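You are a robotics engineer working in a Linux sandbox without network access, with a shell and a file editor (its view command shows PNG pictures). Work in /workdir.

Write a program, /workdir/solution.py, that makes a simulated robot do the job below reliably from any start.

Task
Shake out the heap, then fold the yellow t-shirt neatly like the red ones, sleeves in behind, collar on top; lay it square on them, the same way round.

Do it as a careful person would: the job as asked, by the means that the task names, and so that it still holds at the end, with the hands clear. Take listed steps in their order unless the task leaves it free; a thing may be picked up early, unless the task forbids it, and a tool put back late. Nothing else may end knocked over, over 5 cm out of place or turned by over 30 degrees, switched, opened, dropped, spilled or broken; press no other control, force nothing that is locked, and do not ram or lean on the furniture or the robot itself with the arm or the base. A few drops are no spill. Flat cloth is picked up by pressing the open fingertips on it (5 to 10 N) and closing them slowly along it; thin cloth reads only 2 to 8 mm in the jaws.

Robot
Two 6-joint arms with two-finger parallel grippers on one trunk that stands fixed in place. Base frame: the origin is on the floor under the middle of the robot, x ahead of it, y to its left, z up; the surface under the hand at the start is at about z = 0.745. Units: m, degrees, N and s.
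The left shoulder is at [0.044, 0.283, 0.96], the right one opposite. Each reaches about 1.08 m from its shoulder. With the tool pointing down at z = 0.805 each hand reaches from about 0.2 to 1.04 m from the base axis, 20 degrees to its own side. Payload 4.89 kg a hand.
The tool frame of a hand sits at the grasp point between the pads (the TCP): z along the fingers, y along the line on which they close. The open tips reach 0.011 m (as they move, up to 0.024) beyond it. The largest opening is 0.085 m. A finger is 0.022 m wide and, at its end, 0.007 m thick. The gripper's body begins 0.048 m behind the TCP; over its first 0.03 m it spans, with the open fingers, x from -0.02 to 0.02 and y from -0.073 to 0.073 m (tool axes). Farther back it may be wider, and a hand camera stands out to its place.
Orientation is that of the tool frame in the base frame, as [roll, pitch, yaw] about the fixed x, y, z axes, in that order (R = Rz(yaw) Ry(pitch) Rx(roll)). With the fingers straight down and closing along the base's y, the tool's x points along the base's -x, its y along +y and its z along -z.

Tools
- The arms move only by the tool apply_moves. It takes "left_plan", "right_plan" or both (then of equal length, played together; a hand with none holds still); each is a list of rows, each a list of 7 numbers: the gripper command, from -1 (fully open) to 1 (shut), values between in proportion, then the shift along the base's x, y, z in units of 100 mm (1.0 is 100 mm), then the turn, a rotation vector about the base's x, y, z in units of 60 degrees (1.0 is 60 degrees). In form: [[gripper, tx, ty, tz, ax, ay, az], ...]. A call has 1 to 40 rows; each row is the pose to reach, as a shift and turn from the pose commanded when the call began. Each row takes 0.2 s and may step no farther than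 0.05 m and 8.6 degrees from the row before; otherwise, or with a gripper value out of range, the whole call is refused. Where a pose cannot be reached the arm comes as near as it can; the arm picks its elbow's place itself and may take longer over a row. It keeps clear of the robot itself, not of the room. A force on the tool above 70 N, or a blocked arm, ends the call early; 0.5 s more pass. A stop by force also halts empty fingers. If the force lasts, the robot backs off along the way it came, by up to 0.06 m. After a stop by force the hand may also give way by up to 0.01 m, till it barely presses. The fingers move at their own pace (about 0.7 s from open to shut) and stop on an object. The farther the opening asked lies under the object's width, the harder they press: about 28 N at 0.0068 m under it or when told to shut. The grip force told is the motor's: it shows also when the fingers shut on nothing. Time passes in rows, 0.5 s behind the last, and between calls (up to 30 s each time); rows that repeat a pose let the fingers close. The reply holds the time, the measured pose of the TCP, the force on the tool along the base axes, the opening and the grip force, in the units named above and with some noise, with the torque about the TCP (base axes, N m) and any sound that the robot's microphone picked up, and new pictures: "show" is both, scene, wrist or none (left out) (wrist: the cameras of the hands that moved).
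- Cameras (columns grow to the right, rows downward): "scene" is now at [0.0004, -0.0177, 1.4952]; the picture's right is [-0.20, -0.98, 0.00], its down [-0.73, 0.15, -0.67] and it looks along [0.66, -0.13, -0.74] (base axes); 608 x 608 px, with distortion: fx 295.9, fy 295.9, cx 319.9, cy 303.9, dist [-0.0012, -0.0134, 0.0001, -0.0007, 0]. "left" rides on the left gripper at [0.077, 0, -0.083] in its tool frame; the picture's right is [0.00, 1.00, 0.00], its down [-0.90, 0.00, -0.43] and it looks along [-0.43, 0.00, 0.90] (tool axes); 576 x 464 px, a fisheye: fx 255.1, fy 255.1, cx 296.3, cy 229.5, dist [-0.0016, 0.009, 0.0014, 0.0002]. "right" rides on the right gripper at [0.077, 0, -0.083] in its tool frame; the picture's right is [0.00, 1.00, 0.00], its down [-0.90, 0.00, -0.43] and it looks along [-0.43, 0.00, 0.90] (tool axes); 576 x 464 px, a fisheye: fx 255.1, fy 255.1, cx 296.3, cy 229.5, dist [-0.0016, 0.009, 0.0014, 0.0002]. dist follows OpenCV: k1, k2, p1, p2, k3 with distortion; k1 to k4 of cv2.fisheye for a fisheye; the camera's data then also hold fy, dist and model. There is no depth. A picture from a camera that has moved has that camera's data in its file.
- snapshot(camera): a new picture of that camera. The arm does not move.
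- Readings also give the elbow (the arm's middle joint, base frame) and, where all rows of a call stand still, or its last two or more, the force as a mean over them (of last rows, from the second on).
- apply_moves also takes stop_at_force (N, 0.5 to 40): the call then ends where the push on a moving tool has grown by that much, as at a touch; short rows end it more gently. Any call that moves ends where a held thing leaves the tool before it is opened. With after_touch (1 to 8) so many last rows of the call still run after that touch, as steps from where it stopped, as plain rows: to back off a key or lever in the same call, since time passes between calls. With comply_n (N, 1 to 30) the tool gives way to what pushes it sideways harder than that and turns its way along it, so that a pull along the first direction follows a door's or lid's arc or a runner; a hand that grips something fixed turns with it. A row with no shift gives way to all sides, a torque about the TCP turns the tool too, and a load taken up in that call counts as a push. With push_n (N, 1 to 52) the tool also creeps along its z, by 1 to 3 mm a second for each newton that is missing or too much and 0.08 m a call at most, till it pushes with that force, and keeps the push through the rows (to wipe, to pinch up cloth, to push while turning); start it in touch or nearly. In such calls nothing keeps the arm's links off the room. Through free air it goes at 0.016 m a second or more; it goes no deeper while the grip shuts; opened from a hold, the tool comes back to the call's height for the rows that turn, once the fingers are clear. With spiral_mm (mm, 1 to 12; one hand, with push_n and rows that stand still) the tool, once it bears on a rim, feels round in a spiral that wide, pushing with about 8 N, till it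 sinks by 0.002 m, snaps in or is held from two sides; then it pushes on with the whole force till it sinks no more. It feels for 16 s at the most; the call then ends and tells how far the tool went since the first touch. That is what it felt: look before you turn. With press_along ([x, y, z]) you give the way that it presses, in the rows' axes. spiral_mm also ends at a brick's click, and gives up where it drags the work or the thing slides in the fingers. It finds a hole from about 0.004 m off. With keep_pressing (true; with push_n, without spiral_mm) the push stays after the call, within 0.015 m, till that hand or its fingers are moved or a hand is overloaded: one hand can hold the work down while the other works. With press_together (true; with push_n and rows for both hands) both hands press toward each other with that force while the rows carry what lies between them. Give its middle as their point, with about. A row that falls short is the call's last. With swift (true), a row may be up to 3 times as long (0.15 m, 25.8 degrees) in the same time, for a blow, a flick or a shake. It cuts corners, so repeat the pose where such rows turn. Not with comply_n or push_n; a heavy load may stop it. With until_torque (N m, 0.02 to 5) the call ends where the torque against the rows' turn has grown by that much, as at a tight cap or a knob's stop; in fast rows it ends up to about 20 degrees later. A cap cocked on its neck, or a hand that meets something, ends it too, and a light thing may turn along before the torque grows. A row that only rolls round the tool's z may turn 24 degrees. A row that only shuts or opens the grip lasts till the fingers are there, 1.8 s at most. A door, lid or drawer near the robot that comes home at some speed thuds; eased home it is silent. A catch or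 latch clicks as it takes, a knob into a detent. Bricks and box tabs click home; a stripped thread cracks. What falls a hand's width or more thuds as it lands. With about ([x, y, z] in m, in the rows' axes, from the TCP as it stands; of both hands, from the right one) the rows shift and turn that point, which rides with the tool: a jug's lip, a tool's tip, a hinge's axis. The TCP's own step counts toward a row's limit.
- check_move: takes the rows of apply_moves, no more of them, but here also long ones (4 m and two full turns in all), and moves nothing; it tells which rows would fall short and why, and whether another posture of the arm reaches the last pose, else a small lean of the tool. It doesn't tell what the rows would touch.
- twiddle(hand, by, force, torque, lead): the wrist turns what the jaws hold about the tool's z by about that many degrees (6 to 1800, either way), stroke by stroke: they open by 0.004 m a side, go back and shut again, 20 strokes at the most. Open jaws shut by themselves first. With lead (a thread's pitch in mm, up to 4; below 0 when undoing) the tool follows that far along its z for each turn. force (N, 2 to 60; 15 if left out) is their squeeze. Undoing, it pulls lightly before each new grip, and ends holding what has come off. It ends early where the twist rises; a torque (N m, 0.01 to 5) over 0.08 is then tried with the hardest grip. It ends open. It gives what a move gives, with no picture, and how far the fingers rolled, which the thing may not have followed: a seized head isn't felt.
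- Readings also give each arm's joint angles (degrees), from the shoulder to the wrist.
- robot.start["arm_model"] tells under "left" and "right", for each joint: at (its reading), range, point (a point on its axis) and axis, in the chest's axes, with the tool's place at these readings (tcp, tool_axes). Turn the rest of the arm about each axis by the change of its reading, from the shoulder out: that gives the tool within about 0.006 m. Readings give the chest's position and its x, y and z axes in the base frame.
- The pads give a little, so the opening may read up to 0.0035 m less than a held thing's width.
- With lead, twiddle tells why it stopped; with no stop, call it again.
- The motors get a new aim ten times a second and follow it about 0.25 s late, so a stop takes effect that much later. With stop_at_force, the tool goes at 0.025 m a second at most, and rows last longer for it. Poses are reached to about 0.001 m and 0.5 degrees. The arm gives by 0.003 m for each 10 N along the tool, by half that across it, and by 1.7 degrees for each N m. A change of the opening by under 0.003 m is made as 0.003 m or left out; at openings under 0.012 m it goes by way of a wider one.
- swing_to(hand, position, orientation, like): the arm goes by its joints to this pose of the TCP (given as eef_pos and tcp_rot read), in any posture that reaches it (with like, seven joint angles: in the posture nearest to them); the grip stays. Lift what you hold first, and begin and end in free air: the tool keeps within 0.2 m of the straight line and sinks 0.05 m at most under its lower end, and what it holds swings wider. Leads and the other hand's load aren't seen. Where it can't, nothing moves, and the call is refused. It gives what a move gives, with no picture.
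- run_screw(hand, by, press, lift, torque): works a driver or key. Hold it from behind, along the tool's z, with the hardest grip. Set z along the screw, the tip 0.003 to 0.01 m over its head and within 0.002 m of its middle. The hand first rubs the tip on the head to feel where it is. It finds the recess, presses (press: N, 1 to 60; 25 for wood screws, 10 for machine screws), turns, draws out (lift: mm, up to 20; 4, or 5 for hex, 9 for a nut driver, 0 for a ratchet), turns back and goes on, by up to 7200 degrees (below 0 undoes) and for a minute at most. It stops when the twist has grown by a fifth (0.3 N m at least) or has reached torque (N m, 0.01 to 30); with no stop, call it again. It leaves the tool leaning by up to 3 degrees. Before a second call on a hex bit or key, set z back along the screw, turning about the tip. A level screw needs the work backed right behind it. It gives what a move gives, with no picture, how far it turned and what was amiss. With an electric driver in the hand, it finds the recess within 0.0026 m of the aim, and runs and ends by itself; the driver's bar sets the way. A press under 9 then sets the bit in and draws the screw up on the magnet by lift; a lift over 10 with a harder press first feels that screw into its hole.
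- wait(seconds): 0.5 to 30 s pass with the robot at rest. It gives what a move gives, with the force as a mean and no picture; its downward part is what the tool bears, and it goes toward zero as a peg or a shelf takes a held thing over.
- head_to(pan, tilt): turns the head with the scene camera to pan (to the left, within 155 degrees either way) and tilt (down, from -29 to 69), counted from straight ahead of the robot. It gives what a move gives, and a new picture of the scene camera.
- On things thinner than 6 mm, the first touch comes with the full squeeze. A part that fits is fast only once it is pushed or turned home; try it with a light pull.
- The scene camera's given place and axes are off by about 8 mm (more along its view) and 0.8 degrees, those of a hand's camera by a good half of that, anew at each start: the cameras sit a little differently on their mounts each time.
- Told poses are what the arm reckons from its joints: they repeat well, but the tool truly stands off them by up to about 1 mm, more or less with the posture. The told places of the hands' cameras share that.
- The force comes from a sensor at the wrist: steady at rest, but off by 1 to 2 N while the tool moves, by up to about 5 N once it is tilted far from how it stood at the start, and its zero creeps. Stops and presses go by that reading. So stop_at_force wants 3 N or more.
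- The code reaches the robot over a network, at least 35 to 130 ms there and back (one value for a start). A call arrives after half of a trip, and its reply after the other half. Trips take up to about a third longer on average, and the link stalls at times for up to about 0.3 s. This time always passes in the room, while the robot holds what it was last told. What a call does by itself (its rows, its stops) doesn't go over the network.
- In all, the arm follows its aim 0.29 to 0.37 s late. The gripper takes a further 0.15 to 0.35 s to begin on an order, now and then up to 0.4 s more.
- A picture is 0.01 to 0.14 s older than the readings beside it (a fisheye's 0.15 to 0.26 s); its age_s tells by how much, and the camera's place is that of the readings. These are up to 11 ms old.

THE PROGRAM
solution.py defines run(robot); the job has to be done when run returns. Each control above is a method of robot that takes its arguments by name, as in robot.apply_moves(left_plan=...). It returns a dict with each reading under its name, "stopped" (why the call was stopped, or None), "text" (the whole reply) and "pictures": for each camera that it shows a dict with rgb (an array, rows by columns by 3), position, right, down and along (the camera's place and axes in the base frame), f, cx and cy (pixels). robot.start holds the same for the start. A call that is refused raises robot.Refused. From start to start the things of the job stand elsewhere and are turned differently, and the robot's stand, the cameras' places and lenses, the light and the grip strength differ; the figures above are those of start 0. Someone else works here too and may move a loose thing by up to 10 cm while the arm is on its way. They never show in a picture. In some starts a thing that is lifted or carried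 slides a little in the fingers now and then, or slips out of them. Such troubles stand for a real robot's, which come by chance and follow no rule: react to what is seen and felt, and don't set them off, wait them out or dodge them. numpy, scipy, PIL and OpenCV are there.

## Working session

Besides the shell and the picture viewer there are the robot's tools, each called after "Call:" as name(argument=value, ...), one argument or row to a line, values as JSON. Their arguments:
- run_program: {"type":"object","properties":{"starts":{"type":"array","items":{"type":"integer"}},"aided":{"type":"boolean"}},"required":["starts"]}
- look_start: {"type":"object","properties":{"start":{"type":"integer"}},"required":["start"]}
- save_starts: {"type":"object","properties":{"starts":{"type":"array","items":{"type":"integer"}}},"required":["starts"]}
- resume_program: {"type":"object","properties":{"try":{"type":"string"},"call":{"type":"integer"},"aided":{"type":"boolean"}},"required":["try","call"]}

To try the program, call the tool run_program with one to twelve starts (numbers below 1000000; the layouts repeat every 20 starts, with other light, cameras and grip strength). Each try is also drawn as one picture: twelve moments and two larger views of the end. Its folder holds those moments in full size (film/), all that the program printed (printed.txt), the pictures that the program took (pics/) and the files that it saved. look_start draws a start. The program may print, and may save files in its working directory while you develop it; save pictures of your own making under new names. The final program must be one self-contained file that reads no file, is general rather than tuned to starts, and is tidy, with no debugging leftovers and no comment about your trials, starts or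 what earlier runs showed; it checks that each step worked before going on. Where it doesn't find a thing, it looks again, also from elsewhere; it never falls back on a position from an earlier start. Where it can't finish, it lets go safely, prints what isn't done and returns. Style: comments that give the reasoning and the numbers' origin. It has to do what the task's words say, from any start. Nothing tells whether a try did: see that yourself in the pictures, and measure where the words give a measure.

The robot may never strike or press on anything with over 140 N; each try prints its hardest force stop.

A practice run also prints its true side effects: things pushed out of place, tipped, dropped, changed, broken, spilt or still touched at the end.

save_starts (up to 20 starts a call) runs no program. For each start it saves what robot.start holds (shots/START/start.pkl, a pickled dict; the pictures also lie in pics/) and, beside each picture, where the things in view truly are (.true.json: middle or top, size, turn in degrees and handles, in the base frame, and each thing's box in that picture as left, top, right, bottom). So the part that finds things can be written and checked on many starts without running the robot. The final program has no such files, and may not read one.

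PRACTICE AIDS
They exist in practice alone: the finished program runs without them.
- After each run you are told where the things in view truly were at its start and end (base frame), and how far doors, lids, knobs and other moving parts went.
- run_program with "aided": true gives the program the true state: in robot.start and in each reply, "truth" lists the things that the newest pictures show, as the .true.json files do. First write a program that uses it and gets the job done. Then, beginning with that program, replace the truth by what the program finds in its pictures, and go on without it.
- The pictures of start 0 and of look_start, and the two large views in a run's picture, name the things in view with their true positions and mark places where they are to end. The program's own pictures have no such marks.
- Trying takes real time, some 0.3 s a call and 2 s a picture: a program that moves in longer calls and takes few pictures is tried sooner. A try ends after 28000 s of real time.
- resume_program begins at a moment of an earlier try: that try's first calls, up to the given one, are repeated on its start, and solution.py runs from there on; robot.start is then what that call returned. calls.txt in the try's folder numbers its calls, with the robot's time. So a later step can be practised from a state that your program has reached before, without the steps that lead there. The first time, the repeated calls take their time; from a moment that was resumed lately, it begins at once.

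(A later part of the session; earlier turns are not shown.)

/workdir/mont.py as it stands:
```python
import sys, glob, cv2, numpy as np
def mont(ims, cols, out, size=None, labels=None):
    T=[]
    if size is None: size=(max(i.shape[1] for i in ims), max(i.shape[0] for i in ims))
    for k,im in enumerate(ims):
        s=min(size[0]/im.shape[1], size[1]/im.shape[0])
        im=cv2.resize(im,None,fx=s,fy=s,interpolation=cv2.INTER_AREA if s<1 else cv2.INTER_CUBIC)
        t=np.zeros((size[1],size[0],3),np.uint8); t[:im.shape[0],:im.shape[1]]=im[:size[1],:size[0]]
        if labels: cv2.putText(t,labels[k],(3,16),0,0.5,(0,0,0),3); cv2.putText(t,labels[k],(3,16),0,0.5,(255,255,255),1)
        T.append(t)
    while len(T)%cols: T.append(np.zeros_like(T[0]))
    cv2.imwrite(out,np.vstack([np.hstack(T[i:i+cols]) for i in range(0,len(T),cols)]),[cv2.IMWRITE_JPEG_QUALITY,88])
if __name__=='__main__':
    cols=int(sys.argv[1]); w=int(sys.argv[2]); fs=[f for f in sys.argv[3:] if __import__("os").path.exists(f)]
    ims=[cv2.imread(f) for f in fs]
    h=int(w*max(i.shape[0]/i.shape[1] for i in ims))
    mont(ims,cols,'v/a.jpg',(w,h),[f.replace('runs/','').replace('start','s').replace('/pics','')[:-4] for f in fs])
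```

```bash
cd /workdir; cat src/f_job.py
```

```text
# --------------------------------------------------------------------------------------- the job

# Where the side folds lie from the shirt's middle: half a red shirt's width (0.106 m), plus the
# 0.008 m that a closing pinch draws the cloth outward. The shoulders are folded narrower, since
# they widen by about 0.02 m while the packet hangs from the hands.
FOLD_AT_HEM, FOLD_AT_SLEEVE = 0.113, 0.099
SLIDE = 0.003              # the second fold shifts the shirt more than the first, and so takes in more
BULGE = 0.008              # a side that one hand folds, an end at a time, bulges that far above the hem
SHORT_OF_HEM = 0.022       # the shoulders' pinches end so far short of the hem; the collar makes that up
ROUNDING = (0.008, 0.014)  # its rounded edges show the pile so much smaller than a red shirt is
SLANTS = (0, 10, 20, 30)   # degrees; a packet that hangs more aslant than this creases
CLIMB = 0.055              # how much higher a packet is towed when it has to climb the pile's side
MOST_SETBACKS, MOST_SECONDS = 15, 1500     # the work gives up after six times its usual length
FORCE = None  #dbg


class Job:
    """The steps of the work. Each first looks whether the shirt is as that step needs it."""

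    def __init__(self, robot):
        self.robot, self.hands = robot, Hands(robot)
        self.table = self.pile = self.sheet = None
        self.place = None              # where the shirt was last seen or left
        self.home = None               # where the pile belongs, once it has been slid
        self.bias = np.zeros(2)        # by how much the right hand's camera misplaces things
        self.last_look = (None, None, None)
        self.repeats = 0               # how often the present step has met with a setback
        self.restarts = 0              # how often the shirt has been shaken out anew

    def opening(self, usual):
        """A pinch takes more cloth when its step is being repeated."""
        return usual + 0.005 * self.repeats

    # ---- looking

    def spot(self, colour, cams=()):
        """The rough place of the yellow or the red cloth, and the pictures; the head turns till it shows."""
        turns = (self.hands.picture("scene", self.robot.head_to(pan=pan, tilt=45)) for pan in (-15, -50, 25, -85))
        for cam in itertools.chain(cams, turns):
            view = View(cam, [0.65, -0.15], 0.8, 0.004, TOP + 0.03)
            cloth = view.garment(getattr(view, colour))
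            if view.area(cloth) > 0.008:           # a third of the heap
                return view.xy[cloth].mean(0), cam
        raise Setback(f"no {colour} shirt is in view")

    def parked(self, hand):
        return Goal(at(self.table.at(0.15, -0.12 if hand == "left" else 0.6), 1.07), -self.table.v, OPEN)

    def vantage(self, hand, p, height, across):
        """The goal from which a hand looks down on p; aslant, where it cannot be right above it."""
        away = unit(p - ARM_BASE[hand][:2])
        for back in (0, 0.04, 0.08, 0.12, 0.16):
            goal = Goal(at(p - back * away, TOP + height), across, OPEN, np.degrees(np.arctan2(back, height)) * away, give=15)
            if dist(self.hands.weigh([{hand: goal}])[0][0][hand].lean, goal.lean) < 5:
                break
        return goal

    def look(self, centre, z, across=None):
        """A view from the right hand, high enough to show the whole shirt between and before the fingers."""
        reply, place, cam = self.last_look
        if reply is not self.hands.reply or across is not None or dist(place, centre) > 0.04:
            across = -self.table.v if across is None else across
            above = self.vantage("right", centre - 0.03 * side(across), 0.375, across)
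            self.hands.go(self.hands.rising(HANDS, PILE_TOP + 0.1) + [{"left": self.parked("left"), "right": above}], show="wrist")
            cam = self.hands.picture("right")
            cam["position"] = cam["position"] - at(self.bias, 0)
            self.last_look = self.hands.reply, centre, cam
        return View(cam, centre, 0.42, 0.002, z, self.table.u)

    def look_at_shirt(self, z=TOP + 0.003):
        for _ in range(4):
            view = self.look(self.place, z)
            cut_off = grown(view.shirt, 2) & ~view.seen
            if view.area(view.shirt) < 0.005:
                self.place = self.spot("yellow")[0]
            elif cut_off.any():
                self.place = self.place + 0.05 * unit(view.xy[cut_off].mean(0) - self.place)
            elif dist(view.xy[view.shirt].mean(0), self.place) > 0.08:
                self.place = view.xy[view.shirt].mean(0)
            else:
                dbg_view(self.step, view, None); dbg_truth(self.hands, self.step)  #dbg
                return view
        raise Setback("the yellow shirt is not to be seen from above")

    def look_at_pile(self, place, across=None):
        for _ in range(3):
            view = self.look(place, PILE_TOP - 0.006, across)      # the height of its rounded edges
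            red = view.garment(view.red)
            pile = find_folded(view, red)
            if pile and dist(pile.o, place) < 0.06:
                dbg_view("pile", view, red); note("pile", pile.o, pile.up, pile.size, pile.print_at)  #dbg
                if self.home is not None:          # sliding shifts its shirts; the print shows where the top one lies
                    pile.o = pile.at(*np.clip(pile.print_at - self.pile.print_at, -0.015, 0.015))
                    pile.size, pile.print_at = self.pile.size, self.pile.print_at
                close = View(view.cam, pile.o, 0.15, 0.002, PILE_TOP - 0.006, pile.up)
                pile.shape = close.garment(close.red)
                return pile
            place = view.xy[red].mean(0) if red.any() else self.spot("red")[0]
        raise Setback("the pile of red shirts is not to be made out")

    def look_after_pile(self):
        """Follows the pile, which the yellow shirt may cover by now."""
        view = self.look(self.pile.o, PILE_TOP + 0.015)
        self.pile.o, self.pile.up = track_pile(view.cam, PILE_TOP - 0.006, self.pile)
        dbg_view("stack", view, None, lines=[self.pile.corners()]); dbg_truth(self.hands, "stack"); note("tracked", self.pile.o, self.pile.up)  #dbg
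        return view

    def survey(self):
        cams = [self.hands.picture(name, self.robot.start) for name in ("scene", "right", "left")]
        self.place, cam = self.spot("yellow", cams)
        self.table = self.hands.table = find_table(cams + [cam] * all(cam is not c for c in cams), self.place)
        if self.table is None:
            raise Setback("the table is not to be made out")
        note("table", self.table.o, np.degrees(self.table.yaw))  #dbg
        # The camera's error turns with the hand. So the pile truly lies halfway between where two
        # opposite views show it, and their difference gives the error in the usual view.
        self.bias = np.zeros(2)
        one = self.look_at_pile(self.spot("red", cams)[0], self.table.u)
        other = self.look_at_pile(one.o, -self.table.u)
        self.pile = one
        if dist(one.o, other.o) < 0.04:                            # else the pile has been moved meanwhile
            self.bias, self.pile.o = side(one.o - other.o) / 2, (one.o + other.o) / 2
        # From right above its corner the table is seen more exactly; but the views have to agree.
        close = find_table([self.look(self.table.at(0.12, 0.2), TOP).cam], self.place)
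        if close and dist(close.o, self.table.o) < 0.04 and abs(close.yaw - self.table.yaw) < np.radians(4):
            self.table = self.hands.table = close
        note("table", self.table.o, np.degrees(self.table.yaw), "bias", self.bias, "pile", self.pile.o)  #dbg

    def surface(self, p):
        return PILE_TOP if (abs(self.pile.xy(p)) < self.pile.size / 2).all() else TOP

    def site(self, u, aside=0.0):
        """A point on the middle line of the table's free end.

        That line keeps the sleeves (0.1 m from the front) between the table's edge and the pile;
        where it can't, one hangs over the edge. Toward the back it veers to the left if the hem's
        corner would else lie too far for the left arm.
        """
        free = self.table.uv(self.pile.corners())[:, 1].min()
        beyond = dist(self.table.at(LENGTH, 0.23 - WIDTH / 2), ARM_BASE["left"][:2]) - REACH
        at_sleeves = np.clip(free - 0.24, 0.19, 0.23)
        at_hem = np.clip(0.23 - beyond, 0.19, at_sleeves)
        return self.table.at(u, at_sleeves + (at_hem - at_sleeves) * (u - 0.1) / (LENGTH - 0.1) + aside)

    # ---- shaking out

    def shake_out(self):
        """Lifts and spreads the shirt till its hem shows."""
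        self.return_pile()                         # when starting over, the room is needed
        view = self.look_at_shirt(TOP + 0.02)
        packet = find_folded(view, view.shirt)
        if packet and packet.fill > 0.85 and abs(packet.size - self.pile.size).max() < 0.06:
            # A pinch at its edge would keep a folded shirt folded; one on top takes the shoulder alone.
            shoulder = packet.at(*(packet.size / 2 - [0.035, 0.05]))
            self.unfold(view, [Grasp(shoulder, packet.up, 0.04, z=self.surface(shoulder) + 0.008)])
        else:
            self.unfold(view, self.tip_grasps(view, find_tips(view)))
        for _ in range(4):
            view = self.look_at_shirt()
            if find_hem(view):
                return
            self.unfold(view, self.tip_grasps(view, [self.far_corner(view, 1)] + find_tips(view)))

    def far_corner(self, view, k):
        """Of the corners that lie farthest back, the left (-1) or the right (1) one: (end, way out).

        They hung lowest when the shirt was spread. As a rule that is a sleeve, the best thing to take.
        """
        cloth, out = view.xy[view.shirt], unit(self.table.u + 0.5 * k * self.table.v)
        back = cloth @ self.table.u
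        return end_of(cloth[back > back.max() - 0.06], out), out

    def tip_grasps(self, view, tips):
        """The fingers need the table under them, and must keep off the other garments."""
        grasps, others = [], opened(view.green | view.red, 2)
        for end, out in tips:
            for inset in (0.018, 0.035, 0.05):
                p = end - inset * out
                if self.table.uv(p).min() > 0.015 and not others[np.linalg.norm(view.xy - p, axis=-1) < 0.035].any():
                    grasps.append(Grasp(p, side(out), 0.05, tip=(out, inset, 0.025), z=self.surface(p) + 0.002))
                    break
        return grasps

    def unfold(self, view, grasps):
        hands, table = self.hands, self.table
        middle = view.xy[np.unravel_index(ndi.distance_transform_edt(view.shirt).argmax(), view.shirt.shape)]
        if not grasps:                             # no tip lies free on the table
            grasps = [Grasp(middle, table.v, 0.06, z=self.surface(middle) + 0.005)]
        grasp = hands.choose([{"right": grasps[self.repeats % len(grasps)]}])[0]["right"]
        hands.pinch({"right": grasp})
        self.place = self.site(0.25)

        def right_hand(p, height):
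            return {"right": Goal(at(p, TOP + height), grasp.across)}

        # By a sleeve the shirt hangs 0.55 m long. Drawn to the right as it is lowered, it trails its other end.
        hands.go([right_hand(grasp.p, 0.15), right_hand(middle, 0.33), right_hand(self.site(0.25, -0.05), 0.57)])
        hands.shake(["right"], -0.08 * table.u)
        for height in (0.28, 0.18, 0.08):          # a shirt that is still folded hangs shorter
            hands.go([right_hand(self.site(0.25, v), z) for v, z in ((-0.1, 0.55), (-0.12, height + 0.25), (0.22, height))])
            view = self.look_from_left(self.site(0.25, -0.15), 0.185, table.u, 0.27)
            if (table.uv(view.xy[view.shirt])[:, 1] < table.uv(self.site(0, 0.1 if height < 0.1 else -0.02))[1]).sum() > 30:
                break
            hands.go([{"left": self.parked("left")}])
        else:
            raise Setback("the shirt's free end is not in view")
        end = end_of(view.xy[view.shirt], -table.v, 0.008)
        hands.pinch(hands.choose([{"left": Grasp(end + 0.014 * table.v, table.u, self.opening(0.036), tip=(-table.v, 0.014, 0.008))}])[0])
        self.spread()
        hands.release(["left"])
        view = self.look_from_left(self.site(0.25, -0.11), 0.285, -table.v, 0.42)
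        # Held by a sleeve and the hem's opposite corner, the shirt lets its other sleeve hang near the
        # hand that has the hem. If that is the left one, it changes over, and then both have a sleeve.
        if not find_hem(view) and (end_of(view.xy[view.shirt], table.u) - self.place) @ table.v < 0:
            end, out = self.far_corner(view, -1)
            hands.pinch(hands.choose([{"left": Grasp(end - 0.02 * out, side(out), 0.045, tip=(out, 0.02, 0.02))}])[0])
            self.spread()
        hands.release(sorted(hands.holding))

    def look_from_left(self, p, height, across, half):
        """A view from the left hand, while the right one holds the shirt."""
        self.hands.go(self.hands.rising(["left"], TOP + 0.11) + [{"left": self.vantage("left", p, height, across)}], show="wrist")
        view = View(self.hands.picture("left"), p + 0.07 * self.table.v, half, 0.002, TOP + 0.004)
        dbg_view("left", view, view.shirt); dbg_truth(self.hands, "left")  #dbg
        return view

    def spread(self):
        """Stretches the shirt between the hands, shakes it, and lays it out toward the robot."""
        hands, table = self.hands, self.table
        across = {h: hands.now(h).across for h in HANDS}

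        def held(u, height, gap):
            return abreast(self.site(u, -0.01), table.v, gap, TOP + height, across)

        gap = min(dist(hands.now("left").p, hands.now("right").p) - 0.03, 0.44)
        hands.go([held(0.27, 0.2, gap), held(0.28, 0.44, gap)])        # by both sleeves it hangs 0.41 m long
        gap = hands.tauten(0.52)                   # the span of the sleeves
        note("gap", gap)  #dbg
        hands.shake(HANDS, -0.1 * table.u)
        # The hem comes down 0.4 m from the front edge, or nearer if the left hand could not take it there.
        nearer = np.clip(dist(self.site(0.4, -0.12), ARM_BASE["left"][:2]) - REACH + 0.015, 0, 0.05)
        last = held(0.11 - nearer, 0.032, min(gap, 0.48))
        last["right"].p[2] = PILE_TOP + 0.02       # it may end over the pile's edge
        hands.go([held(0.4 - nearer, 0.42, gap), held(0.38 - nearer, 0.36, gap), held(0.16 - nearer, 0.11, gap), last])

    # ---- laying flat

    def lay_flat(self):
        """Lays the shirt out by its hem; should it come face up, it is turned by its left sleeve."""
        for _ in range(3):
            view = self.look_at_shirt()
            hem = find_hem(view)
            if not hem:
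                raise Spoilt("the hem does not show")
            self.lay_by_hem(view, *hem)
            view = self.look_at_shirt()
            if view.area(view.blue & view.shirt) < 0.001:
< truncated lines 258-527 >
...   steps, strain = self.push_steps(self.home, 25, 0.6)
            if strain > TOO_STRAINED:
                break
            self.push_pile(self.home, steps)
            view = self.look(self.home, PILE_TOP + 0.015)
            after = find_folded(view, view.shirt)
            if before and after and dist(before.o, was.o) < 0.05:      # the packet hides the pile, but rides with it
                self.pile.o, self.pile.up = after.at(*before.xy(was.o)), turned(was.up, angle(before.up, after.up))
        raise Setback("the pile is not back in its place")

    def push_steps(self, to, wish, follows):
        """How a hand best pushes the pile to that place, leaning toward it by about `wish` degrees; and the strain.

        The open fingers stand on both sides of the line through its middle, so that it cannot turn.
        They skim the table by 0.002 m, or they would ride up on the lower shirt. Along its side the
        pile `follows` them by only a share: 0.8 when bare, 0.6 under the packet.
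        """
        pile, rated = self.pile, []
        axis, inward, far = pile.toward(to)
        aside = np.clip((to - pile.o) @ side(inward), -0.4 * far, 0.4 * far) * side(inward)
        touch = pile.o - (inward + aside / far) * (pile.size[axis] / 2 + 0.005)
        end = touch + far * inward + aside / follows
        path = ((touch - 0.035 * inward, 0.075), (touch - 0.035 * inward, 0), (touch, 0), (end, 0),
                (end - 0.035 * inward, 0.005), (end - 0.045 * inward, 0.075))
        for hand, k, lean in itertools.product(HANDS, (1, -1), (25, 12, 0, -12, -25, -35)):
            if lean < 0 and k < 0:                 # the hand's camera would hang down on the pile
                continue
            # Wide open, the tips end 0.0125 m short of their goal; they are 0.022 m wide.
            low = TOP + 0.002 + heading(np.radians(abs(lean))) @ [-0.0125, 0.011]
            steps, strain, cost = self.hands.weigh([{hand: Goal(at(p, low + z), k * side(inward), OPEN, lean * inward, level=True, give=1)}
                                                    for p, z in path])
            rated.append((strain + cost + abs(lean - wish) / 40, steps, strain))
        return min(rated, key=lambda rating: rating[0])[1:]

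    def push_pile(self, to, steps):
        hands = self.hands
        note("  slide", list(steps[0]), to - self.pile.o, float(hands.weigh(steps)[1]), next(iter(steps[0].values())).lean, dbg_terms(hands, steps))  #dbg
        hands.go(hands.rising(HANDS, PILE_TOP + 0.1) + [{h: steps[0].get(h) or self.parked(h) for h in HANDS}])
        hands.run(steps[1:2], stop_at_force=12)
        if hands.reply["stopped"]:
            raise Setback("the fingers have not come down beside the pile")
        self.pile.o = to
        hands.run(steps[2:], step=0.015)

    def carry(self):
        hands = self.hands
        view = self.look_at_shirt(TOP + 0.012)
        if dist(self.place, self.pile.o) < 0.2:
            return
        packet = self.check_packet(view, 0.003)
        self.pile = self.look_at_pile(self.pile.o)
        opening = self.opening(0.04)
        corners = dict(zip(HANDS, corner_grasps(packet, view.outline(view.shirt), -1, opening, opening / 2 - 0.003, TOP + 0.002)))
        landing, slant = self.landing(packet, corners["left"])
        note("  landing", self.pile.xy(landing.o), np.degrees(angle(self.pile.up, landing.up)), "slant", np.degrees(slant))  #dbg
        if dist(landing.o, packet.o) < 0.06:
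            return

        def then(grasps):
            return self.peel_steps(packet, grasps) + self.drape_steps(packet, landing, slant, grasps)

        grasps = hands.choose([corners], then)[0]
        hands.pinch(grasps)
        # Where the right hand has to lean too, the packet comes down aside: by 0.0004 m a degree, as the fingers point.
        lean = hands.weigh(then(grasps)[-1:])[0][0]["right"].lean @ landing.left
        landing.o = landing.o - 0.0004 * min(lean, 0) * landing.left
        note("  lean", float(lean))  #dbg
        steps = then(grasps)
        hands.go(steps[:4], step=0.035)
        self.place = landing.o
        hands.go(steps[4:], step=0.025)
        swing = angle(landing.up, self.pile.up)
        if swing > 0.01:
            hands.lay_down({"left": at(-0.03 * landing.up, 0.012)}, 0.025)
            home = Frame(self.pile.at(-0.09 * swing, 0), self.pile.up)     # the cloth lags by that much
            hands.go(self.drape_steps(packet, home, 0, {"right": grasps["right"]})[-1:], step=0.015)
        hands.lay_down({h: at(-0.03 * self.pile.up, 0.012) for h in HANDS if h in hands.holding}, 0.025)

    def peel_steps(self, packet, grasps):
        """The packet is peeled up by its fold till it hangs higher than the pile."""
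        hang = packet.size[1] - grasps["left"].opening + 0.008
        return [{h: Goal(at(g.p + along * packet.up, z), g.across, None, g.lean) for h, g in grasps.items()}
                for along, z in ((0.02, TOP + 0.07), (0.1, TOP + hang - 0.03), (0.15, PILE_TOP + hang + 0.02))]

    def drape_steps(self, packet, landing, slant, grasps):
        """The hanging packet touches down at the landing's far edge, and is laid toward the near one.

        With a slant it hangs tilted by that angle, touches down with its far left corner, and is
        laid obliquely. The left hand then need not reach as far as the place of that corner. The
        packet skids leftward as it comes down so, by 0.02 m at 30 degrees, which the aim allows for.
        """
        steps, ahead = [{} for _ in range(5)], turned(landing.up, slant)
        top = max(self.surface(landing.at(x, 0)) for x in (-0.09, 0.09)) + 0.014
        for h, g in grasps.items():
            x, hang = packet.xy(g.p)[0], packet.size[1] - g.opening + 0.008
            end = landing.at(x, g.opening - 0.012 - self.pile.size[1] / 2)
            run = self.pile.size[1] - g.opening + 0.022
            scale = np.cos(slant) + np.sin(slant) * (packet.size[0] / 2 - x) / hang
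            path = ((run, hang + 0.006, 1), (run - 0.005, hang - 0.019, 1), (run - 0.06, hang - 0.074, 0.8), (0.04, 0.051, 0.3), (0, 0, 0))
            for step, (along, height, share) in zip(steps, path):
                turn = angle(packet.up, landing.up) + share * slant
                p = end + scale * along * ahead - (0.01 + 0.029 * share) * slant * landing.left
                step[h] = Goal(at(p, top + scale * height), turned(g.across, turn), None,
                               turned(g.lean, turn) - np.degrees(share * slant) * side(ahead))
        return steps

    def landing(self, packet, left):
        """The place nearest to the pile on which the left hand can drape the packet, and the slant.

        The end with the fold may come down to the left, for the right hand to swing it home: drawn
        by that hand's corner, the packet turns about a point 0.2 m ahead of it. A packet that has
        to be towed lies to the pile's left: well up on it, or so far off that a hand fits in between.
        """
        pile = self.pile
        nearer, pivot = unit(ARM_BASE["left"][:2] - pile.o), pile.at(-0.09, 0.1)
        leftward = turned(pile.left, np.clip(angle(pile.left, nearer), -0.25, 0.25))
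        swung = [Frame(pivot + turned(pile.o - pivot, -swing) + short * nearer, turned(pile.up, -swing))
                 for short in (0, 0.01) for swing in np.radians([0, 4, 8, 12, 16])]
        for place in swung + [Frame(pile.o + short * leftward, pile.up) for short in np.r_[0.02:0.155:0.01, 0.27:0.4:0.015]]:
            rated = []
            for slant, turn in itertools.product(np.radians(SLANTS), (0, np.pi)):
                strain, cost = self.hands.weigh(self.drape_steps(packet, place, slant, {"left": left.turned(turn)})[::2])[1:]
                if strain < 1:
                    rated.append((cost + 0.6 * slant, slant))
            if rated:
                return place, min(rated)[1]
        raise Setback("both hands cannot come near the pile")

    def look_at_stack(self, slack):
        """The packet, and how far its corners lie from the pile's."""
        view = self.look_after_pile()
        if view.area(view.shirt) > 0.02 and dist(view.xy[view.shirt].mean(0), self.pile.o) > 0.2:
            self.place = view.xy[view.shirt].mean(0)
            view = self.look_at_shirt(TOP + 0.012)
        packet = self.check_packet(view, slack)
        self.place = packet.o
        off = abs(self.pile.xy(packet.corners()) - self.pile.xy(self.pile.corners())).max()
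        note("  off", off, self.pile.xy(packet.o))  #dbg
        return packet, off

    def square_up(self):
        """Tows the packet till its edges lie on the pile's."""
        for _ in range(4):
            packet, off = self.look_at_stack(0.03)
            # The task allows 0.025 m. A tow ruffles the packet, and can only mend a shift of the whole.
            if off < 0.023 or abs(self.pile.xy(packet.o)).max() < 0.012:
                return
            self.tow(packet)

    def pat_flat(self):
        """Pats down the sleeves inside the packet, and the four corners that were pinched."""
        hands = self.hands
        spots = [self.pile.at(x, y) for x, y in ((0.065, -0.08), (-0.065, -0.08), (-0.045, 0.02), (0, 0.02),
                                                 (0.045, 0.02), (0.065, 0.08), (-0.065, 0.08))]
        across = hands.choose([{"right": Grasp(self.pile.o, self.pile.up, 0.035, z=PILE_TOP)}])[0]["right"].across
        rise = []
        for spot in spots:
            pat = Grasp(spot, across, 0.035, z=PILE_TOP)
            hands.go(rise + [{"right": pat.goal(z)} for z in (0.06, 0.03)])
            hands.run([{"right": hands.moved("right", -0.028 * Z)}], stop_at_force=10)
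            rise = [{"right": pat.goal(0.06)}]
        if self.look_at_stack(0.003)[1] > 0.027:
            raise Spoilt("the shirt does not lie square on the pile")

    def tow(self, packet):
        """Draws the packet along one of its axes by the middle of the edge that leads."""
        hands, pile = self.hands, self.pile
        axis, out, far = packet.toward(pile.o)
        opening, inset = 0.05, 0.013               # the outer finger comes down 0.01 m beyond the edge
        turn, arm = angle(packet.up, pile.up), packet.size[axis] / 2 - inset
        drift = np.clip((pile.o - packet.o) @ side(out), -0.3 * far, 0.3 * far)
        # The packet turns as the line of pull misses its centre of weight, which the sleeves put
        # 0.005 m toward the collar; 0.0088 m2 is its radius of gyration, squared.
        aside = np.clip((drift * arm - 0.0088 * turn) / far, -0.03, 0.03) + 0.005 * packet.up @ side(out)
        hitch = arm * out + aside * side(out)
        # Leaned and shoved inward, the outer finger reaches lower and gets under all the layers.
        z = self.surface(packet.o + hitch + (inset + 0.012) * out) - 0.001
        for lean in (25, 12, 0):
            grasps, strain = hands.choose([{"right": Grasp(packet.o + hitch, out, opening, [(out, inset)], z=z, lean=-lean * out)}])
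            if strain < 1:
                break
        grasp = grasps["right"]
        hands.pinch(grasps, 5.0, at(-0.012 * out, 0), 0.0045 - 0.0005 * axis)     # the upper half alone reads 0.0035 m
        note("  hitch", hands.reply["right_gripper_width"])  #dbg
        far += max(0, pile.size[axis] - packet.size[axis]) / 2 - 0.012     # a draped packet is yet to lie flat
        climbs = z < TOP
        far += 0.008 * climbs                                              # climbing, it takes the top shirt a little along
        shift = far * out + drift * side(out) + turned(hitch, turn) - hitch
        note("  tow", packet.xy(pile.o), np.degrees(turn), drift, aside, shift)  #dbg

        def towed(t, height):
            return {"right": Goal(at(grasp.p + t * shift, PILE_TOP + height), turned(grasp.across, t * turn), None, grasp.lean, give=20)}

        # Lifted higher, the corners would droop and crease it; lower, it would drag the red shirt along.
        hands.go([towed(0, 0.022), towed(0.2, 0.03 + CLIMB * climbs), towed(0.6, 0.03 + CLIMB * climbs), towed(1, 0.022)], step=0.015)
        hands.lay_down({"right": at(0.02 * turned(out, turn), 0.008)}, 0.045)

    # ---- the whole

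    def put_down(self):
        """Lowers what the hands still hold: in place if it is low, else on the free end of the table."""
        hands, held = self.hands, sorted(self.hands.holding)
        tips = {h: hands.now(h).p for h in held}
        if min(p[2] for p in tips.values()) < TOP + 0.2:
            hands.shift({h: min(0, self.surface(p[:2]) + 0.04 - p[2]) * Z for h, p in tips.items()})
            return
        for h in set(HANDS) - set(held):
            hands.go(hands.rising([h], TOP + 0.15) + [{h: self.parked(h)}])
        self.place, middle = self.site(0.25), np.mean(list(tips.values()), 0)
        stations = at(self.site(0.33), max(middle[2], TOP + 0.35)), at(self.site(0.15), TOP + 0.06)
        hands.go([{h: hands.moved(h, p - middle) for h in held} for p in stations])

    def let_go(self):
        hands = self.hands
        moves = [self.put_down] * bool(hands.holding) + [
            lambda: hands.release(HANDS, 0.04),
            lambda: hands.shift({h: max(0, PILE_TOP + 0.12 - hands.now(h).p[2]) * Z for h in HANDS})]
        for move in moves:
            try:
                move()
            except Setback as setback:
                print("While letting go:", setback)

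    def work(self):
        steps = [self.survey, self.shake_out, self.lay_flat, self.fold_left_side, self.fold_right_side,
                 self.fold_in_half, self.fetch_pile, self.carry, self.square_up, self.return_pile, self.pat_flat]
        done = 0
        done = [step.__name__ for step in steps].index(getattr(self, "resume_at", "survey"))  #dbg
        for _ in range(MOST_SETBACKS):
            try:
                for step in steps[done:]:
                    self.step = step.__name__; note("STEP", self.step, self.hands.reply["clock"]); dbg_state(self)  #dbg
                    step()
                    dbg_force(self)  #dbg
                    done, self.repeats = done + 1, 0
                print("The yellow shirt lies folded on the pile.")
                return
            except (Setback, ValueError) as setback:       # numpy's error where an outline lacks a part
                print(f"Setback in {steps[done].__name__}: {setback}")
                note("SETBACK", self.step, repr(setback))  #dbg
                self.let_go()
                self.repeats += 1
                if isinstance(setback, Spoilt) or self.repeats > 3:
                    self.restarts += done > 1
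                    done, self.repeats = min(done, 1), 0
            if self.hands.reply["clock"] > MOST_SECONDS:
                break
        with contextlib.suppress(Setback):
            self.return_pile()
        self.let_go()
        print("Not done:", ", ".join(step.__name__ for step in steps[done:]))


def run(robot):
    Job(robot).work()
```

```bash
cd /workdir; grep -n "def find_hem" -A75 src/b_see.py; cat hem3.py; cat hemtest.py; cat hemset.py
```

```text
190:def find_hem(view):
191-    """A straight edge as long as the shirt is wide, with square corners: (corner, corner, way in)."""
192-    outline = view.outline(opened(view.shirt, 0.004 / view.res))
193-    corners = np.vstack([cv2.approxPolyDP(outline.astype(np.float32), within, True)[:, 0] for within in (0.01, 0.02)])
194-    best, hem = 0.9, None
195-    for a, b in itertools.permutations(np.unique(corners, axis=0).astype(float), 2):
196-        x, y = Frame(a, -side(b - a)).xy(outline).T
197-        parts = [(x > 0.03) & (x < dist(a, b) - 0.03) & (abs(y) < 0.03)]
198-        parts += [(abs(x - end) < 0.04) & (y > 0.02) & (y < 0.13) for end in (0, dist(a, b))]
199-        if abs(dist(a, b) - WIDTH) > 0.08 or min(map(np.sum, parts)) < 40:
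200-            continue
201-        edge, *sides = (fit_line(outline[part]) for part in parts)
202-        if max(abs(d @ edge[1]) for _, d in sides) > 0.3:
203-            continue
204-        a, b = (meet(edge, line) for line in sides)
205-        axes, length = Frame(a, -side(b - a)), dist(a, b)
206-
207-        def cloth(xs, ys):
208-            return view.value(view.shirt, axes.at(np.array(xs)[:, None, None], np.array(ys)[:, None])).mean()
209-
210-        across, deep = np.linspace(0.02, length - 0.02, 20), np.linspace(0.02, 0.15, 12)
211-        fit = min(cloth(across, deep), cloth(across[:2], deep), cloth(across[-2:], deep),
212-                  cloth([0.022, length - 0.022], [0.022]), 1 - cloth(across, [-0.015, -0.03]),
213-                  1 - cloth([-0.03], deep), 1 - cloth([length + 0.03], deep))
214-        if fit > best and WIDTH - 0.06 < length < WIDTH + 0.03:      # rumples only shorten it
215-            best, hem = fit, (a, b, axes.up)
216-    return hem
217-
218-
219-def find_side(view, axes, k, reach):
220-    """The line of the shirt's left (1) or right (-1) side, from the hem to `reach`."""
221-    outline = view.outline(view.shirt)
222-    x, y = axes.xy(outline).T
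223-    point, d = fit_line(outline[(k * x > 0.05) & (y > 0.04) & (y < reach)])
224-    return point, d * np.sign(d @ axes.up)
225-
226-
227-def fit_sheet(view, guess, reach):
228-    """Axes in the middle of the hem, along the sides' first `reach`; the size is (width, length)."""
229-    outline = view.outline(view.shirt)
230-    x, y = guess.xy(outline).T
231-    (a, along_a), (b, along_b) = (find_side(view, guess, k, reach) for k in (1, -1))
232-    hem = fit_line(outline[(abs(x) < 0.085) & (y < 0.04)])
233-    sheet = Frame(meet(((a + b) / 2, along_a + along_b), hem), along_a + along_b)
234-    sheet.size = np.array([(a - b) @ sheet.left, sheet.xy(outline)[:, 1].max()])
235-    return sheet
236-
237-
238-def toward_neck(view, sheet):
239-    """The same axes, turned to point at the collar's middle if its two tips (0.11 m apart) show."""
240-    x, y = sheet.xy(view.outline(view.shirt)).T
241-    tips = [x[part & (y > y[part].max() - 0.004)].mean() for part in (abs(x - 0.055) < 0.04, abs(x + 0.055) < 0.04)]
242-    neck = np.mean(tips) if abs(tips[0] - tips[1] - 0.11) < 0.025 else 0.0
243-    note("  neck", neck, np.array(tips))  #dbg
244-    return Frame(sheet.o, sheet.at(neck, LENGTH) - sheet.o, sheet.size)
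245-
246-
247-def find_edge(cam, p, out, within, z=TOP):
248-    """How far beyond p the cloth ends along `out`, by a close view; None if not `within` that of p.
249-
250-    Also whether the table shows beyond: if it does not, the fingers may hide the true edge.
251-    """
252-    view = View(cam, p, within, 0.001, z + 0.004, out)
253-    band = slice(view.n - 8, view.n + 9)
254-    covered = closed(opened(view.yellow, 2), 3)[:, band].mean(1) > 0.5
255-    if not covered.any() or covered[:6].any():
256-        return None, False
257-    row = covered.argmax()
258-    return (view.n - row) * view.res, view.wood[row - 6:row - 2, band].mean() > 0.5
259-
260-
261-def find_folded(view, mask):
262-    """Axes in the middle of a folded shirt that lies face up, or None.
263-
264-    The print lies in the half away from the collar, which tells the way round. `sticks_out` is
265-    how far any part reaches beyond the four edges.
from replay import *
from mont import mont
import os
def cands(view):
    outline = view.outline(opened(view.shirt, 0.004 / view.res))
    corners = np.vstack([cv2.approxPolyDP(outline.astype(np.float32), within, True)[:, 0] for within in (0.01, 0.02)])
    out=[]
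    for a, b in itertools.permutations(np.unique(corners, axis=0).astype(float), 2):
        x, y = Frame(a, -side(b - a)).xy(outline).T
        parts = [(x > 0.03) & (x < dist(a, b) - 0.03) & (abs(y) < 0.03)]
        parts += [(abs(x - end) < 0.04) & (y > 0.02) & (y < 0.13) for end in (0, dist(a, b))]
        if abs(dist(a, b) - WIDTH) > 0.08 or min(map(np.sum, parts)) < 40: continue
        edge, *sides = (fit_line(outline[part]) for part in parts)
        sk=max(abs(d @ edge[1]) for _, d in sides)
        if sk>0.5: continue
        a, b = (meet(edge, line) for line in sides)
        axes, length = Frame(a, -side(b - a)), dist(a, b)
        def cloth(xs, ys): return view.value(view.shirt, axes.at(np.array(xs)[:, None, None], np.array(ys)[:, None])).mean()
        across, deep = np.linspace(0.02, length - 0.02, 20), np.linspace(0.02, 0.15, 12)
        t=[cloth(across, deep), cloth(across[:2], deep), cloth(across[-2:], deep), cloth([0.022, length - 0.022], [0.022]), 1 - cloth(across, [-0.015, -0.03]),1 - cloth([-0.03], deep), 1 - cloth([length + 0.03], deep)]
        if 0.27<length<0.40: out.append((min(t),sk,length,np.round(t,2).tolist(),a,b,axes.up))
    return out
if __name__=='__main__':
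  views=[]
  for d in sorted(glob.glob('runs/04[1-9]_start*')+glob.glob('runs/050_start*')+glob.glob('runs/03[0-4]_start*')):
    if not os.path.exists(d+'/pics/000_left.png'): continue
    cast={h:colour_cast(load(f'{d}/pics/000_{h}')) for h in HANDS}
    for f in sorted(glob.glob(d+'/pics/*t.png'),key=lambda f:int(f.split('/')[-1].split('_')[0])):
        h=f.split('_')[-1][:-4]; c=json.load(open(f[:-4]+'.json')); z=c['position'][2]
        if h=='left' and (os.path.exists(f.replace('_left','_right')) or z<1.06): continue
        if h=='right' and not(1.19<z<1.26): continue
        if int(f.split('/')[-1].split('_')[0])<15: continue
        cam=load(f[:-4],cast[h]); o=cam['position']+cam['along']*(TOP-z)/cam['along'][2]
        v=View(cam,o[:2]*0.3+0.7*cam['position'][:2],0.45,0.002,TOP+.004)
        if not 0.075<v.area(v.shirt)<0.17: continue
        if (grown(v.shirt,2)&~v.seen).any() and h=='right': continue
        cs=cands(v); ok=[c for c in cs if c[0]>0.9 and c[1]<=0.3 and 0.29<c[2]<0.38]
        if ok: views.append((f,None,None)); continue
        if cs:
            c=max(cs,key=lambda c:np.mean(c[3])-0.3*c[1]); im=v.rgb[...,::-1].copy(); cv2.polylines(im,[v.pixel(np.array(c[4:6])).round().astype(np.int32)],True,(255,0,0),2)
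            r,cc=np.round(ndi.center_of_mass(v.shirt)).astype(int); im=cv2.getRectSubPix(im,(300,300),(float(cc),float(r)))
            views.append((f,c,im))
  print(len(views),sum(v[1] is None for v in views))
  near=sorted([v for v in views if v[1] is not None],key=lambda v:-(np.mean(v[1][3])-0.3*v[1][1]))[:40]
  for i,(f,c,im) in enumerate(near): print(i,f[5:-4],'skew %.2f len %.3f'%c[1:3],c[3])
  mont([v[2] for v in near],8,'v/a.jpg',(230,230),[str(i) for i in range(len(near))])
from hemset import *
from mont import mont
S=pickle.load(open('hemset.pkl','rb'))
def early(f):
    d=f.split('/pics')[0]
    ds=sorted(glob.glob(d+'/d*_fold*.png'))
    return not ds or os.path.getmtime(f)<os.path.getmtime(ds[0])-1
def one(s):
    f,h,m,cast=s; c=load(f); c['cast']=cast
    v=View(c,m,0.36,0.002,TOP+0.003)
    try: r=find_hem(v)
    except Exception as e: r=None
    im=v.rgb[...,::-1].copy()
    if r: cv2.line(im,*[tuple(v.pixel(p).round().astype(int).tolist()) for p in r[:2]],(255,0,0),2)
    return bool(r),im,f[5:8]+'/'+f.split('start')[1].replace('/pics/',' ')[:-4]
if __name__=='__main__':
    from multiprocessing import Pool
    R=Pool(2).map(one,S); pickle.dump([r[0] for r in R],open('hemres.pkl','wb'))
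    for ok,name in ((0,'a'),(1,'b')):
        r=[x for x in R if x[0]==ok]; print(ok,len(r))
        for i in range(0,len(r),120): mont([x[1] for x in r[i:i+120]],12,'v/%s%d.jpg'%(name,i//120),(160,160),[x[2] for x in r[i:i+120]])
from lib import *
import glob, json, pickle, re, sys
def load(f):
    c=json.load(open(f[:-3]+'json')); c={k:(np.array(v) if isinstance(v,list) else v) for k,v in c.items()}; c['rgb']=cv2.imread(f)[...,::-1].copy(); return c
def one(d):
    out=[]
    try: cast={n:colour_cast(load(d+'/pics/000_%s.png'%n)) for n in ('left','right')}
    except Exception: return out
    for f in sorted(glob.glob(d+'/pics/*_left.png')+glob.glob(d+'/pics/*_right.png')):
        h='left' if 'left' in f else 'right'
        j=json.load(open(f[:-3]+'json')); z=j['position'][2]
        if '/000_' in f or not ((h=='left' and 1.125<z<1.15) or (h=='right' and z>1.2)): continue
        c=load(f); c['cast']=cast[h]
        v=View(c,c['position'][:2]+0.2*c['along'][:2],0.6,0.006)
        if not 0.062<v.area(v.shirt)<0.15: continue
        m=v.xy[v.shirt].mean(0)
        out.append((f,h,m,cast[h]))
    return out
if __name__=='__main__':
    from multiprocessing import Pool
    ds=[d for d in sorted(glob.glob('runs/*_start*')) if int(d[5:8])>=13]
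    S=sum(Pool(2).map(one,ds),[]); pickle.dump(S,open('hemset.pkl','wb')); print(len(S))
```

```bash
cd /workdir; sed -n 245,400p src/f_job.py
```

```text
    # ---- laying flat

    def lay_flat(self):
        """Lays the shirt out by its hem; should it come face up, it is turned by its left sleeve."""
        for _ in range(3):
            view = self.look_at_shirt()
            hem = find_hem(view)
            if not hem:
                raise Spoilt("the hem does not show")
            self.lay_by_hem(view, *hem)
            view = self.look_at_shirt()
            if view.area(view.blue & view.shirt) < 0.001:
                return self.check_flat(view)
            cloth = view.xy[view.shirt]
            sleeve = cloth[self.table.uv(cloth)[:, 0] < self.table.uv(self.place)[0] - 0.05]
            self.unfold(view, self.tip_grasps(view, [(end_of(sleeve, -self.table.v), -self.table.v)]))
        raise Spoilt("the shirt keeps coming face up")

    def lay_steps(self, grasps, inward, hem_u):
        table, line = self.table, grasps["right"].p - grasps["left"].p
        gap, hang = np.linalg.norm(line) - 0.015, LENGTH - 0.015       # the pinches gather some cloth
        laid = side(unit(self.site(0) - self.site(LENGTH)))

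        def held(u, height):
            return abreast(self.site(u), laid, gap, TOP + height, {h: turned(g.across, angle(line, laid)) for h, g in grasps.items()})

        lift = abreast(grasps["left"].p + line / 2 + 0.02 * inward, unit(line), gap, TOP + 0.08, {h: g.across for h, g in grasps.items()})
        # The collar touches down near the table's front edge, but not nearer to the robot than the
        # arms can hold it; then the hands sink by as much as they advance.
        near = max(hem_u - hang, (0.24 - self.site(0)[0]) / table.u[0])
        return [lift, held(0.25, 0.28), held(0.22, hang + 0.06), held(near, hang + 0.03), held(near, hang),
                held(hem_u - 0.035, 0.037), held(hem_u, 0.007)]

    def lay_by_hem(self, view, a, b, inward):
        hands, table = self.hands, self.table
        if (b - a) @ table.v < 0:
            a, b = b, a
        line, opening = unit(b - a), self.opening(0.035)
        inset = opening / 2 - 0.003                # the outer finger stands on the cloth's very edge
        corners = {h: Grasp(corner - inset * out + 0.012 * inward, line, opening, [(out, inset), (-inward, 0.012)])
                   for h, corner, out in (("left", a, -line), ("right", b, line))}
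        # The hem goes as far back as the arms and the green heap behind it allow.
        green = table.uv(view.xy[opened(view.green, 3)])
        room = green[abs(green[:, 1] - table.uv(self.site(0))[1]) < WIDTH / 2 + 0.02, 0].min(initial=1.0)
        for hem_u in np.arange(np.clip(room - 0.03, 0.44, 0.49), 0.39, -0.015):
            grasps = hands.choose([corners], lambda grasps: self.lay_steps(grasps, inward, hem_u))[0]
            if hands.weigh(self.lay_steps(grasps, inward, hem_u)[-1:])[1] < 0.8:
                break
        note("  lay", room, hem_u)  #dbg
        hands.pinch(grasps)
        self.place = self.site(hem_u + 0.012 - LENGTH / 2)
        steps = self.lay_steps(grasps, inward, hem_u)
        hands.go(steps[:3])
        hands.shake(HANDS, -0.1 * table.u)
        hands.go(steps[3:])
        hands.lay_down({"left": at(-0.03 * table.v, -0.002), "right": at(0.03 * table.v, -0.002)}, 0.025)

    def check_flat(self, view):
        hem = find_hem(view)
        if not hem or hem[2] @ self.table.u > -0.9:
            raise Setback("the shirt has not come down flat")
        self.sheet = fit_sheet(view, Frame((hem[0] + hem[1]) / 2, hem[2]), 0.24)
        note("flat", self.sheet.o, self.sheet.up, self.sheet.size, view.area(view.shirt))  #dbg
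        if (abs(self.sheet.size[0] - WIDTH) > 0.03 or not self.at_full_length(self.sheet)
                or view.area(view.shirt) < 0.92 * self.sheet.size.prod()):
            raise Setback("the shirt has not come down flat")
        self.sheet = toward_neck(view, self.sheet)
        # Such a sleeve can still be folded in, only less well; so it is worth one more laying at the most.
        if self.table.uv(self.sheet.at(-SLEEVE_END, SLEEVE_AT))[1] < -0.05 and not self.repeats:
            raise Setback("a sleeve hangs far over the table's edge")

    def at_full_length(self, sheet):
        """What hangs over the table's front edge does not show from above."""
        return min(LENGTH, self.table.uv(sheet.o)[0]) - 0.03 < sheet.size[1] < LENGTH + 0.03

    # ---- folding

    def fold_left_side(self):
        """Where the right side lies too far for the left arm, this fold first draws the shirt leftward."""
        room = min(self.table.uv(self.sheet.at(-FOLD_AT_HEM, y))[1] for y in (0, SHOULDER_AT)) - 0.01
        for pull in np.linspace(0, max(room, 0), 5):
            drawn = Frame(self.sheet.at(-pull, 0), self.sheet.up)
            spots = [Grasp(drawn.at(x - 0.015, y), drawn.left, 0.035) for x, y in ((WIDTH / 2, 0.02), (SLEEVE_END, SLEEVE_AT))]
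            if self.hands.choose(either_hand(spots), lambda grasps: self.side_steps(drawn, 1, grasps))[1] < 1:
                break
        note("  pull", pull)  #dbg
        origin, hem = self.sheet.o, (self.sheet.at(0, 0.04), self.sheet.left)
        before = meet(find_side(self.look_at_shirt(), self.sheet, 1, 0.24), hem)
        view = self.fold_side(-1, pull)
        # The fold shifts and turns the shirt a little, as the collar and the side still open show.
        after = meet(find_side(view, self.sheet, 1, 0.24), hem)
        note("refit", (after - before) @ self.sheet.left + pull)  #dbg
        self.sheet = toward_neck(view, Frame(origin + after - before, self.sheet.up))

    def fold_right_side(self):
        self.fold_side(1)

    def side_grasps(self, view, k):
        """Grasps for what still lies beyond the fold line, at the hem and at the sleeve."""
        grasps, out, opening = [], k * self.sheet.left, self.opening(0.035)
        inset = opening / 2 - 0.003
        x, y = (self.sheet.xy(view.outline(view.shirt)) * [k, 1]).T
        hem_at = np.median(y[(x > 0.07) & (y < 0.03)].tolist() or [0]) + 0.02
        for height, line in ((hem_at, FOLD_AT_HEM), (SLEEVE_AT, FOLD_AT_SLEEVE)):
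            far = x[abs(y - height) < 0.008].max(initial=0)
            note("  side", k, height, far)  #dbg
            # A sleeve that hangs over the table's edge is taken where it still lies on the top.
            short = max(0, 0.008 - self.table.uv(self.sheet.at(k * far, height))[1])
            if far > line + 0.032:
                grasps.append(Grasp(self.sheet.at(k * (far - short - inset), height), out, opening, [] if short else [(out, inset)]))
        return grasps

    def fold_side(self, k, pull=0.0):
        """Folds a side in at the hem and at the sleeve: with both hands at once, if they can."""
        hands, out = self.hands, k * self.sheet.left

        def then(grasps):
            return self.side_steps(self.sheet, k, grasps, pull * (len(grasps) == 2))

        for _ in range(5):
            view = self.look_at_shirt()
            spots, strain = self.side_grasps(view, k), np.inf
            if not spots:
                return view
            if len(spots) == 2:
                grasps, strain = hands.choose(either_hand(spots), then)
            if strain > TOO_STRAINED:
                grasps = hands.choose([{h: spots[0]} for h in HANDS], then)[0]
                hands.go([{h: self.parked(h) for h in HANDS if h not in grasps}])
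            hands.pinch(grasps)
            hands.go(then(grasps), step=0.03)
            if len(grasps) == 2:
                self.sheet.o, self.place, pull = self.sheet.o + pull * out, self.place + pull * out, 0.0
            # Only the hem is stroked flat; on the thick sleeve the fingers would drag the collar along.
            hands.lay_down({h: at(-0.04 * out, -0.002) if self.sheet.xy(g.p)[1] < LENGTH / 2 else at(-0.01 * out, 0.003)
                            for h, g in grasps.items()}, 0.02)
        raise Spoilt("a side does not stay folded")

    def side_steps(self, sheet, k, grasps, pull=0.0):
        """Outward by `pull`, then half a circle about the fold line, flattened by a fifth so that
        the cloth stays slack. The hem's corner ends 0.006 m farther up, so that it cannot peep out."""
        steps = [{} for _ in range(7)]
        for h, g in grasps.items():
            x, y = sheet.xy(g.p)
            line, up = (FOLD_AT_SLEEVE, 0) if y > LENGTH / 2 else (FOLD_AT_HEM - BULGE * (len(grasps) == 1), 0.006)
            line += k * SLIDE
            radius = max(k * x - g.opening / 2 * abs(g.across @ sheet.left) - line, 0.012)
            for step, t in zip(steps, np.arange(7) / 6):
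                out = line + radius * np.cos(np.pi * t) + 0.006 * t if t else k * x
                height = max(0.008, 0.002 + 0.012 * t + 0.8 * radius * np.sin(np.pi * t))
                step[h] = Goal(at(sheet.at(k * (pull + out), y + t * up), TOP + height), g.across)
        return steps if pull else steps[1:]

    def look_at_strip(self):
        view = self.look_at_shirt()
```

```bash
cd /workdir; sed -i 's/if 0.27<length<0.40/if 0.29<length<0.40/' hem3.py; time python3 hem3.py
```

```text
558 347
0 033_start169/pics/196_right skew 0.06 len 0.322 [0.9900000095367432, 1.0, 1.0, 1.0, 0.8899999856948853, 1.0, 1.0]
1 034_start63/pics/200_right skew 0.04 len 0.339 [1.0, 1.0, 0.9599999785423279, 0.8299999833106995, 1.0, 1.0, 1.0]
2 034_start63/pics/203_right skew 0.04 len 0.340 [1.0, 1.0, 0.9599999785423279, 0.8199999928474426, 1.0, 1.0, 1.0]
3 049_start1061/pics/130_right skew 0.13 len 0.391 [1.0, 1.0, 1.0, 1.0, 0.9200000166893005, 1.0, 1.0]
4 033_start54/pics/191_right skew 0.04 len 0.308 [1.0, 0.9599999785423279, 1.0, 1.0, 0.9300000071525574, 1.0, 0.8199999928474426]
5 034_start61/pics/117_left skew 0.04 len 0.331 [0.9900000095367432, 1.0, 1.0, 1.0, 0.7099999785423279, 1.0, 1.0]
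6 050_start2089/pics/140_left skew 0.01 len 0.303 [0.9800000190734863, 1.0, 0.8799999952316284, 1.0, 0.8799999952316284, 1.0, 0.8299999833106995]
7 050_start2086/pics/064_right skew 0.16 len 0.317 [0.9900000095367432, 1.0, 0.8899999856948853, 1.0, 0.9800000190734863, 1.0, 1.0]
8 033_start116/pics/252_right skew 0.15 len 0.348 [1.0, 1.0, 0.9599999785423279, 0.8500000238418579, 1.0, 1.0, 1.0]
9 033_start96/pics/135_right skew 0.21 len 0.392 [0.9800000190734863, 1.0, 0.9599999785423279, 1.0, 1.0, 1.0, 1.0]
10 034_start63/pics/340_right skew 0.12 len 0.333 [0.9800000190734863, 0.8899999856948853, 1.0, 1.0, 0.8799999952316284, 1.0, 1.0]
11 033_start65/pics/136_right skew 0.16 len 0.293 [1.0, 1.0, 1.0, 1.0, 0.8199999928474426, 1.0, 1.0]
12 044_start1004/pics/065_right skew 0.17 len 0.327 [0.9900000095367432, 1.0, 0.8799999952316284, 1.0, 0.949999988079071, 1.0, 1.0]
13 049_start1069/pics/325_left skew 0.10 len 0.294 [1.0, 1.0, 1.0, 1.0, 0.6700000166893005, 1.0, 1.0]
14 050_start2081/pics/064_right skew 0.12 len 0.302 [1.0, 0.9599999785423279, 1.0, 0.800000011920929, 0.9399999976158142, 1.0, 1.0]
15 049_start1078/pics/066_right skew 0.17 len 0.332 [0.9900000095367432, 0.9800000190734863, 0.8799999952316284, 1.0, 0.9399999976158142, 1.0, 1.0]
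16 045_start1018/pics/063_right skew 0.16 len 0.327 [0.9800000190734863, 1.0, 0.8399999737739563, 0.9700000286102295, 0.9800000190734863, 1.0, 1.0]
17 045_start1030/pics/066_right skew 0.17 len 0.310 [0.9900000095367432, 1.0, 0.8799999952316284, 1.0, 0.9200000166893005, 1.0, 1.0]
18 032_start52/pics/066_right skew 0.17 len 0.323 [0.9900000095367432, 1.0, 0.8700000047683716, 1.0, 0.9399999976158142, 0.9900000095367432, 1.0]
19 034_start63/pics/265_left skew 0.12 len 0.331 [0.9900000095367432, 1.0, 1.0, 1.0, 0.6899999976158142, 1.0, 1.0]
20 034_start68/pics/334_left skew 0.01 len 0.332 [0.9599999785423279, 0.7099999785423279, 1.0, 1.0, 0.75, 1.0, 1.0]
21 033_start60/pics/161_right skew 0.13 len 0.385 [1.0, 1.0, 1.0, 1.0, 1.0, 0.6299999952316284, 1.0]
22 034_start62/pics/153_left skew 0.14 len 0.339 [0.9900000095367432, 1.0, 1.0, 1.0, 0.6499999761581421, 1.0, 1.0]
23 034_start80/pics/067_right skew 0.19 len 0.312 [0.9800000190734863, 1.0, 0.8500000238418579, 1.0, 0.8899999856948853, 1.0, 1.0]
24 045_start1022/pics/132_left skew 0.14 len 0.326 [0.9900000095367432, 1.0, 1.0, 1.0, 0.6299999952316284, 1.0, 1.0]
25 034_start61/pics/065_right skew 0.20 len 0.318 [0.9800000190734863, 1.0, 0.8199999928474426, 1.0, 0.949999988079071, 1.0, 1.0]
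26 033_start95/pics/254_left skew 0.11 len 0.334 [0.9900000095367432, 0.9599999785423279, 1.0, 1.0, 0.6000000238418579, 1.0, 1.0]
27 034_start68/pics/067_right skew 0.19 len 0.311 [0.9800000190734863, 1.0, 0.8399999737739563, 1.0, 0.8899999856948853, 1.0, 1.0]
28 049_start1072/pics/067_right skew 0.19 len 0.310 [0.9800000190734863, 1.0, 0.8299999833106995, 1.0, 0.8999999761581421, 1.0, 1.0]
29 050_start2091/pics/067_right skew 0.20 len 0.317 [0.9800000190734863, 0.9700000286102295, 0.8100000023841858, 1.0, 0.9599999785423279, 1.0, 1.0]
30 033_start169/pics/255_right skew 0.18 len 0.345 [0.9800000190734863, 0.9200000166893005, 0.8399999737739563, 1.0, 0.9300000071525574, 1.0, 1.0]
31 034_start57/pics/171_right skew 0.19 len 0.334 [0.9800000190734863, 0.9599999785423279, 0.8100000023841858, 1.0, 0.949999988079071, 1.0, 1.0]
32 033_start95/pics/147_right skew 0.20 len 0.301 [0.9800000190734863, 0.7699999809265137, 1.0, 1.0, 0.949999988079071, 1.0, 1.0]
33 033_start96/pics/066_right skew 0.19 len 0.309 [0.9800000190734863, 1.0, 0.8100000023841858, 1.0, 0.8999999761581421, 1.0, 1.0]
34 033_start98/pics/064_right skew 0.21 len 0.328 [0.9800000190734863, 1.0, 0.7799999713897705, 1.0, 0.9700000286102295, 1.0, 1.0]
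35 033_start60/pics/067_right skew 0.22 len 0.313 [0.9800000190734863, 1.0, 0.7900000214576721, 1.0, 0.9399999976158142, 1.0, 1.0]
36 044_start1010/pics/065_right skew 0.22 len 0.329 [0.9800000190734863, 1.0, 0.7699999809265137, 1.0, 0.9700000286102295, 1.0, 1.0]
37 033_start59/pics/221_right skew 0.23 len 0.352 [0.9800000190734863, 0.75, 1.0, 1.0, 1.0, 1.0, 1.0]
38 033_start95/pics/066_right skew 0.20 len 0.324 [0.9800000190734863, 0.9900000095367432, 0.8100000023841858, 1.0, 0.8799999952316284, 1.0, 1.0]
39 033_start60/pics/108_left skew 0.22 len 0.393 [1.0, 1.0, 1.0, 1.0, 0.949999988079071, 0.75, 1.0]
real	1m35.168s
user	1m28.907s
sys	0m6.744s
```

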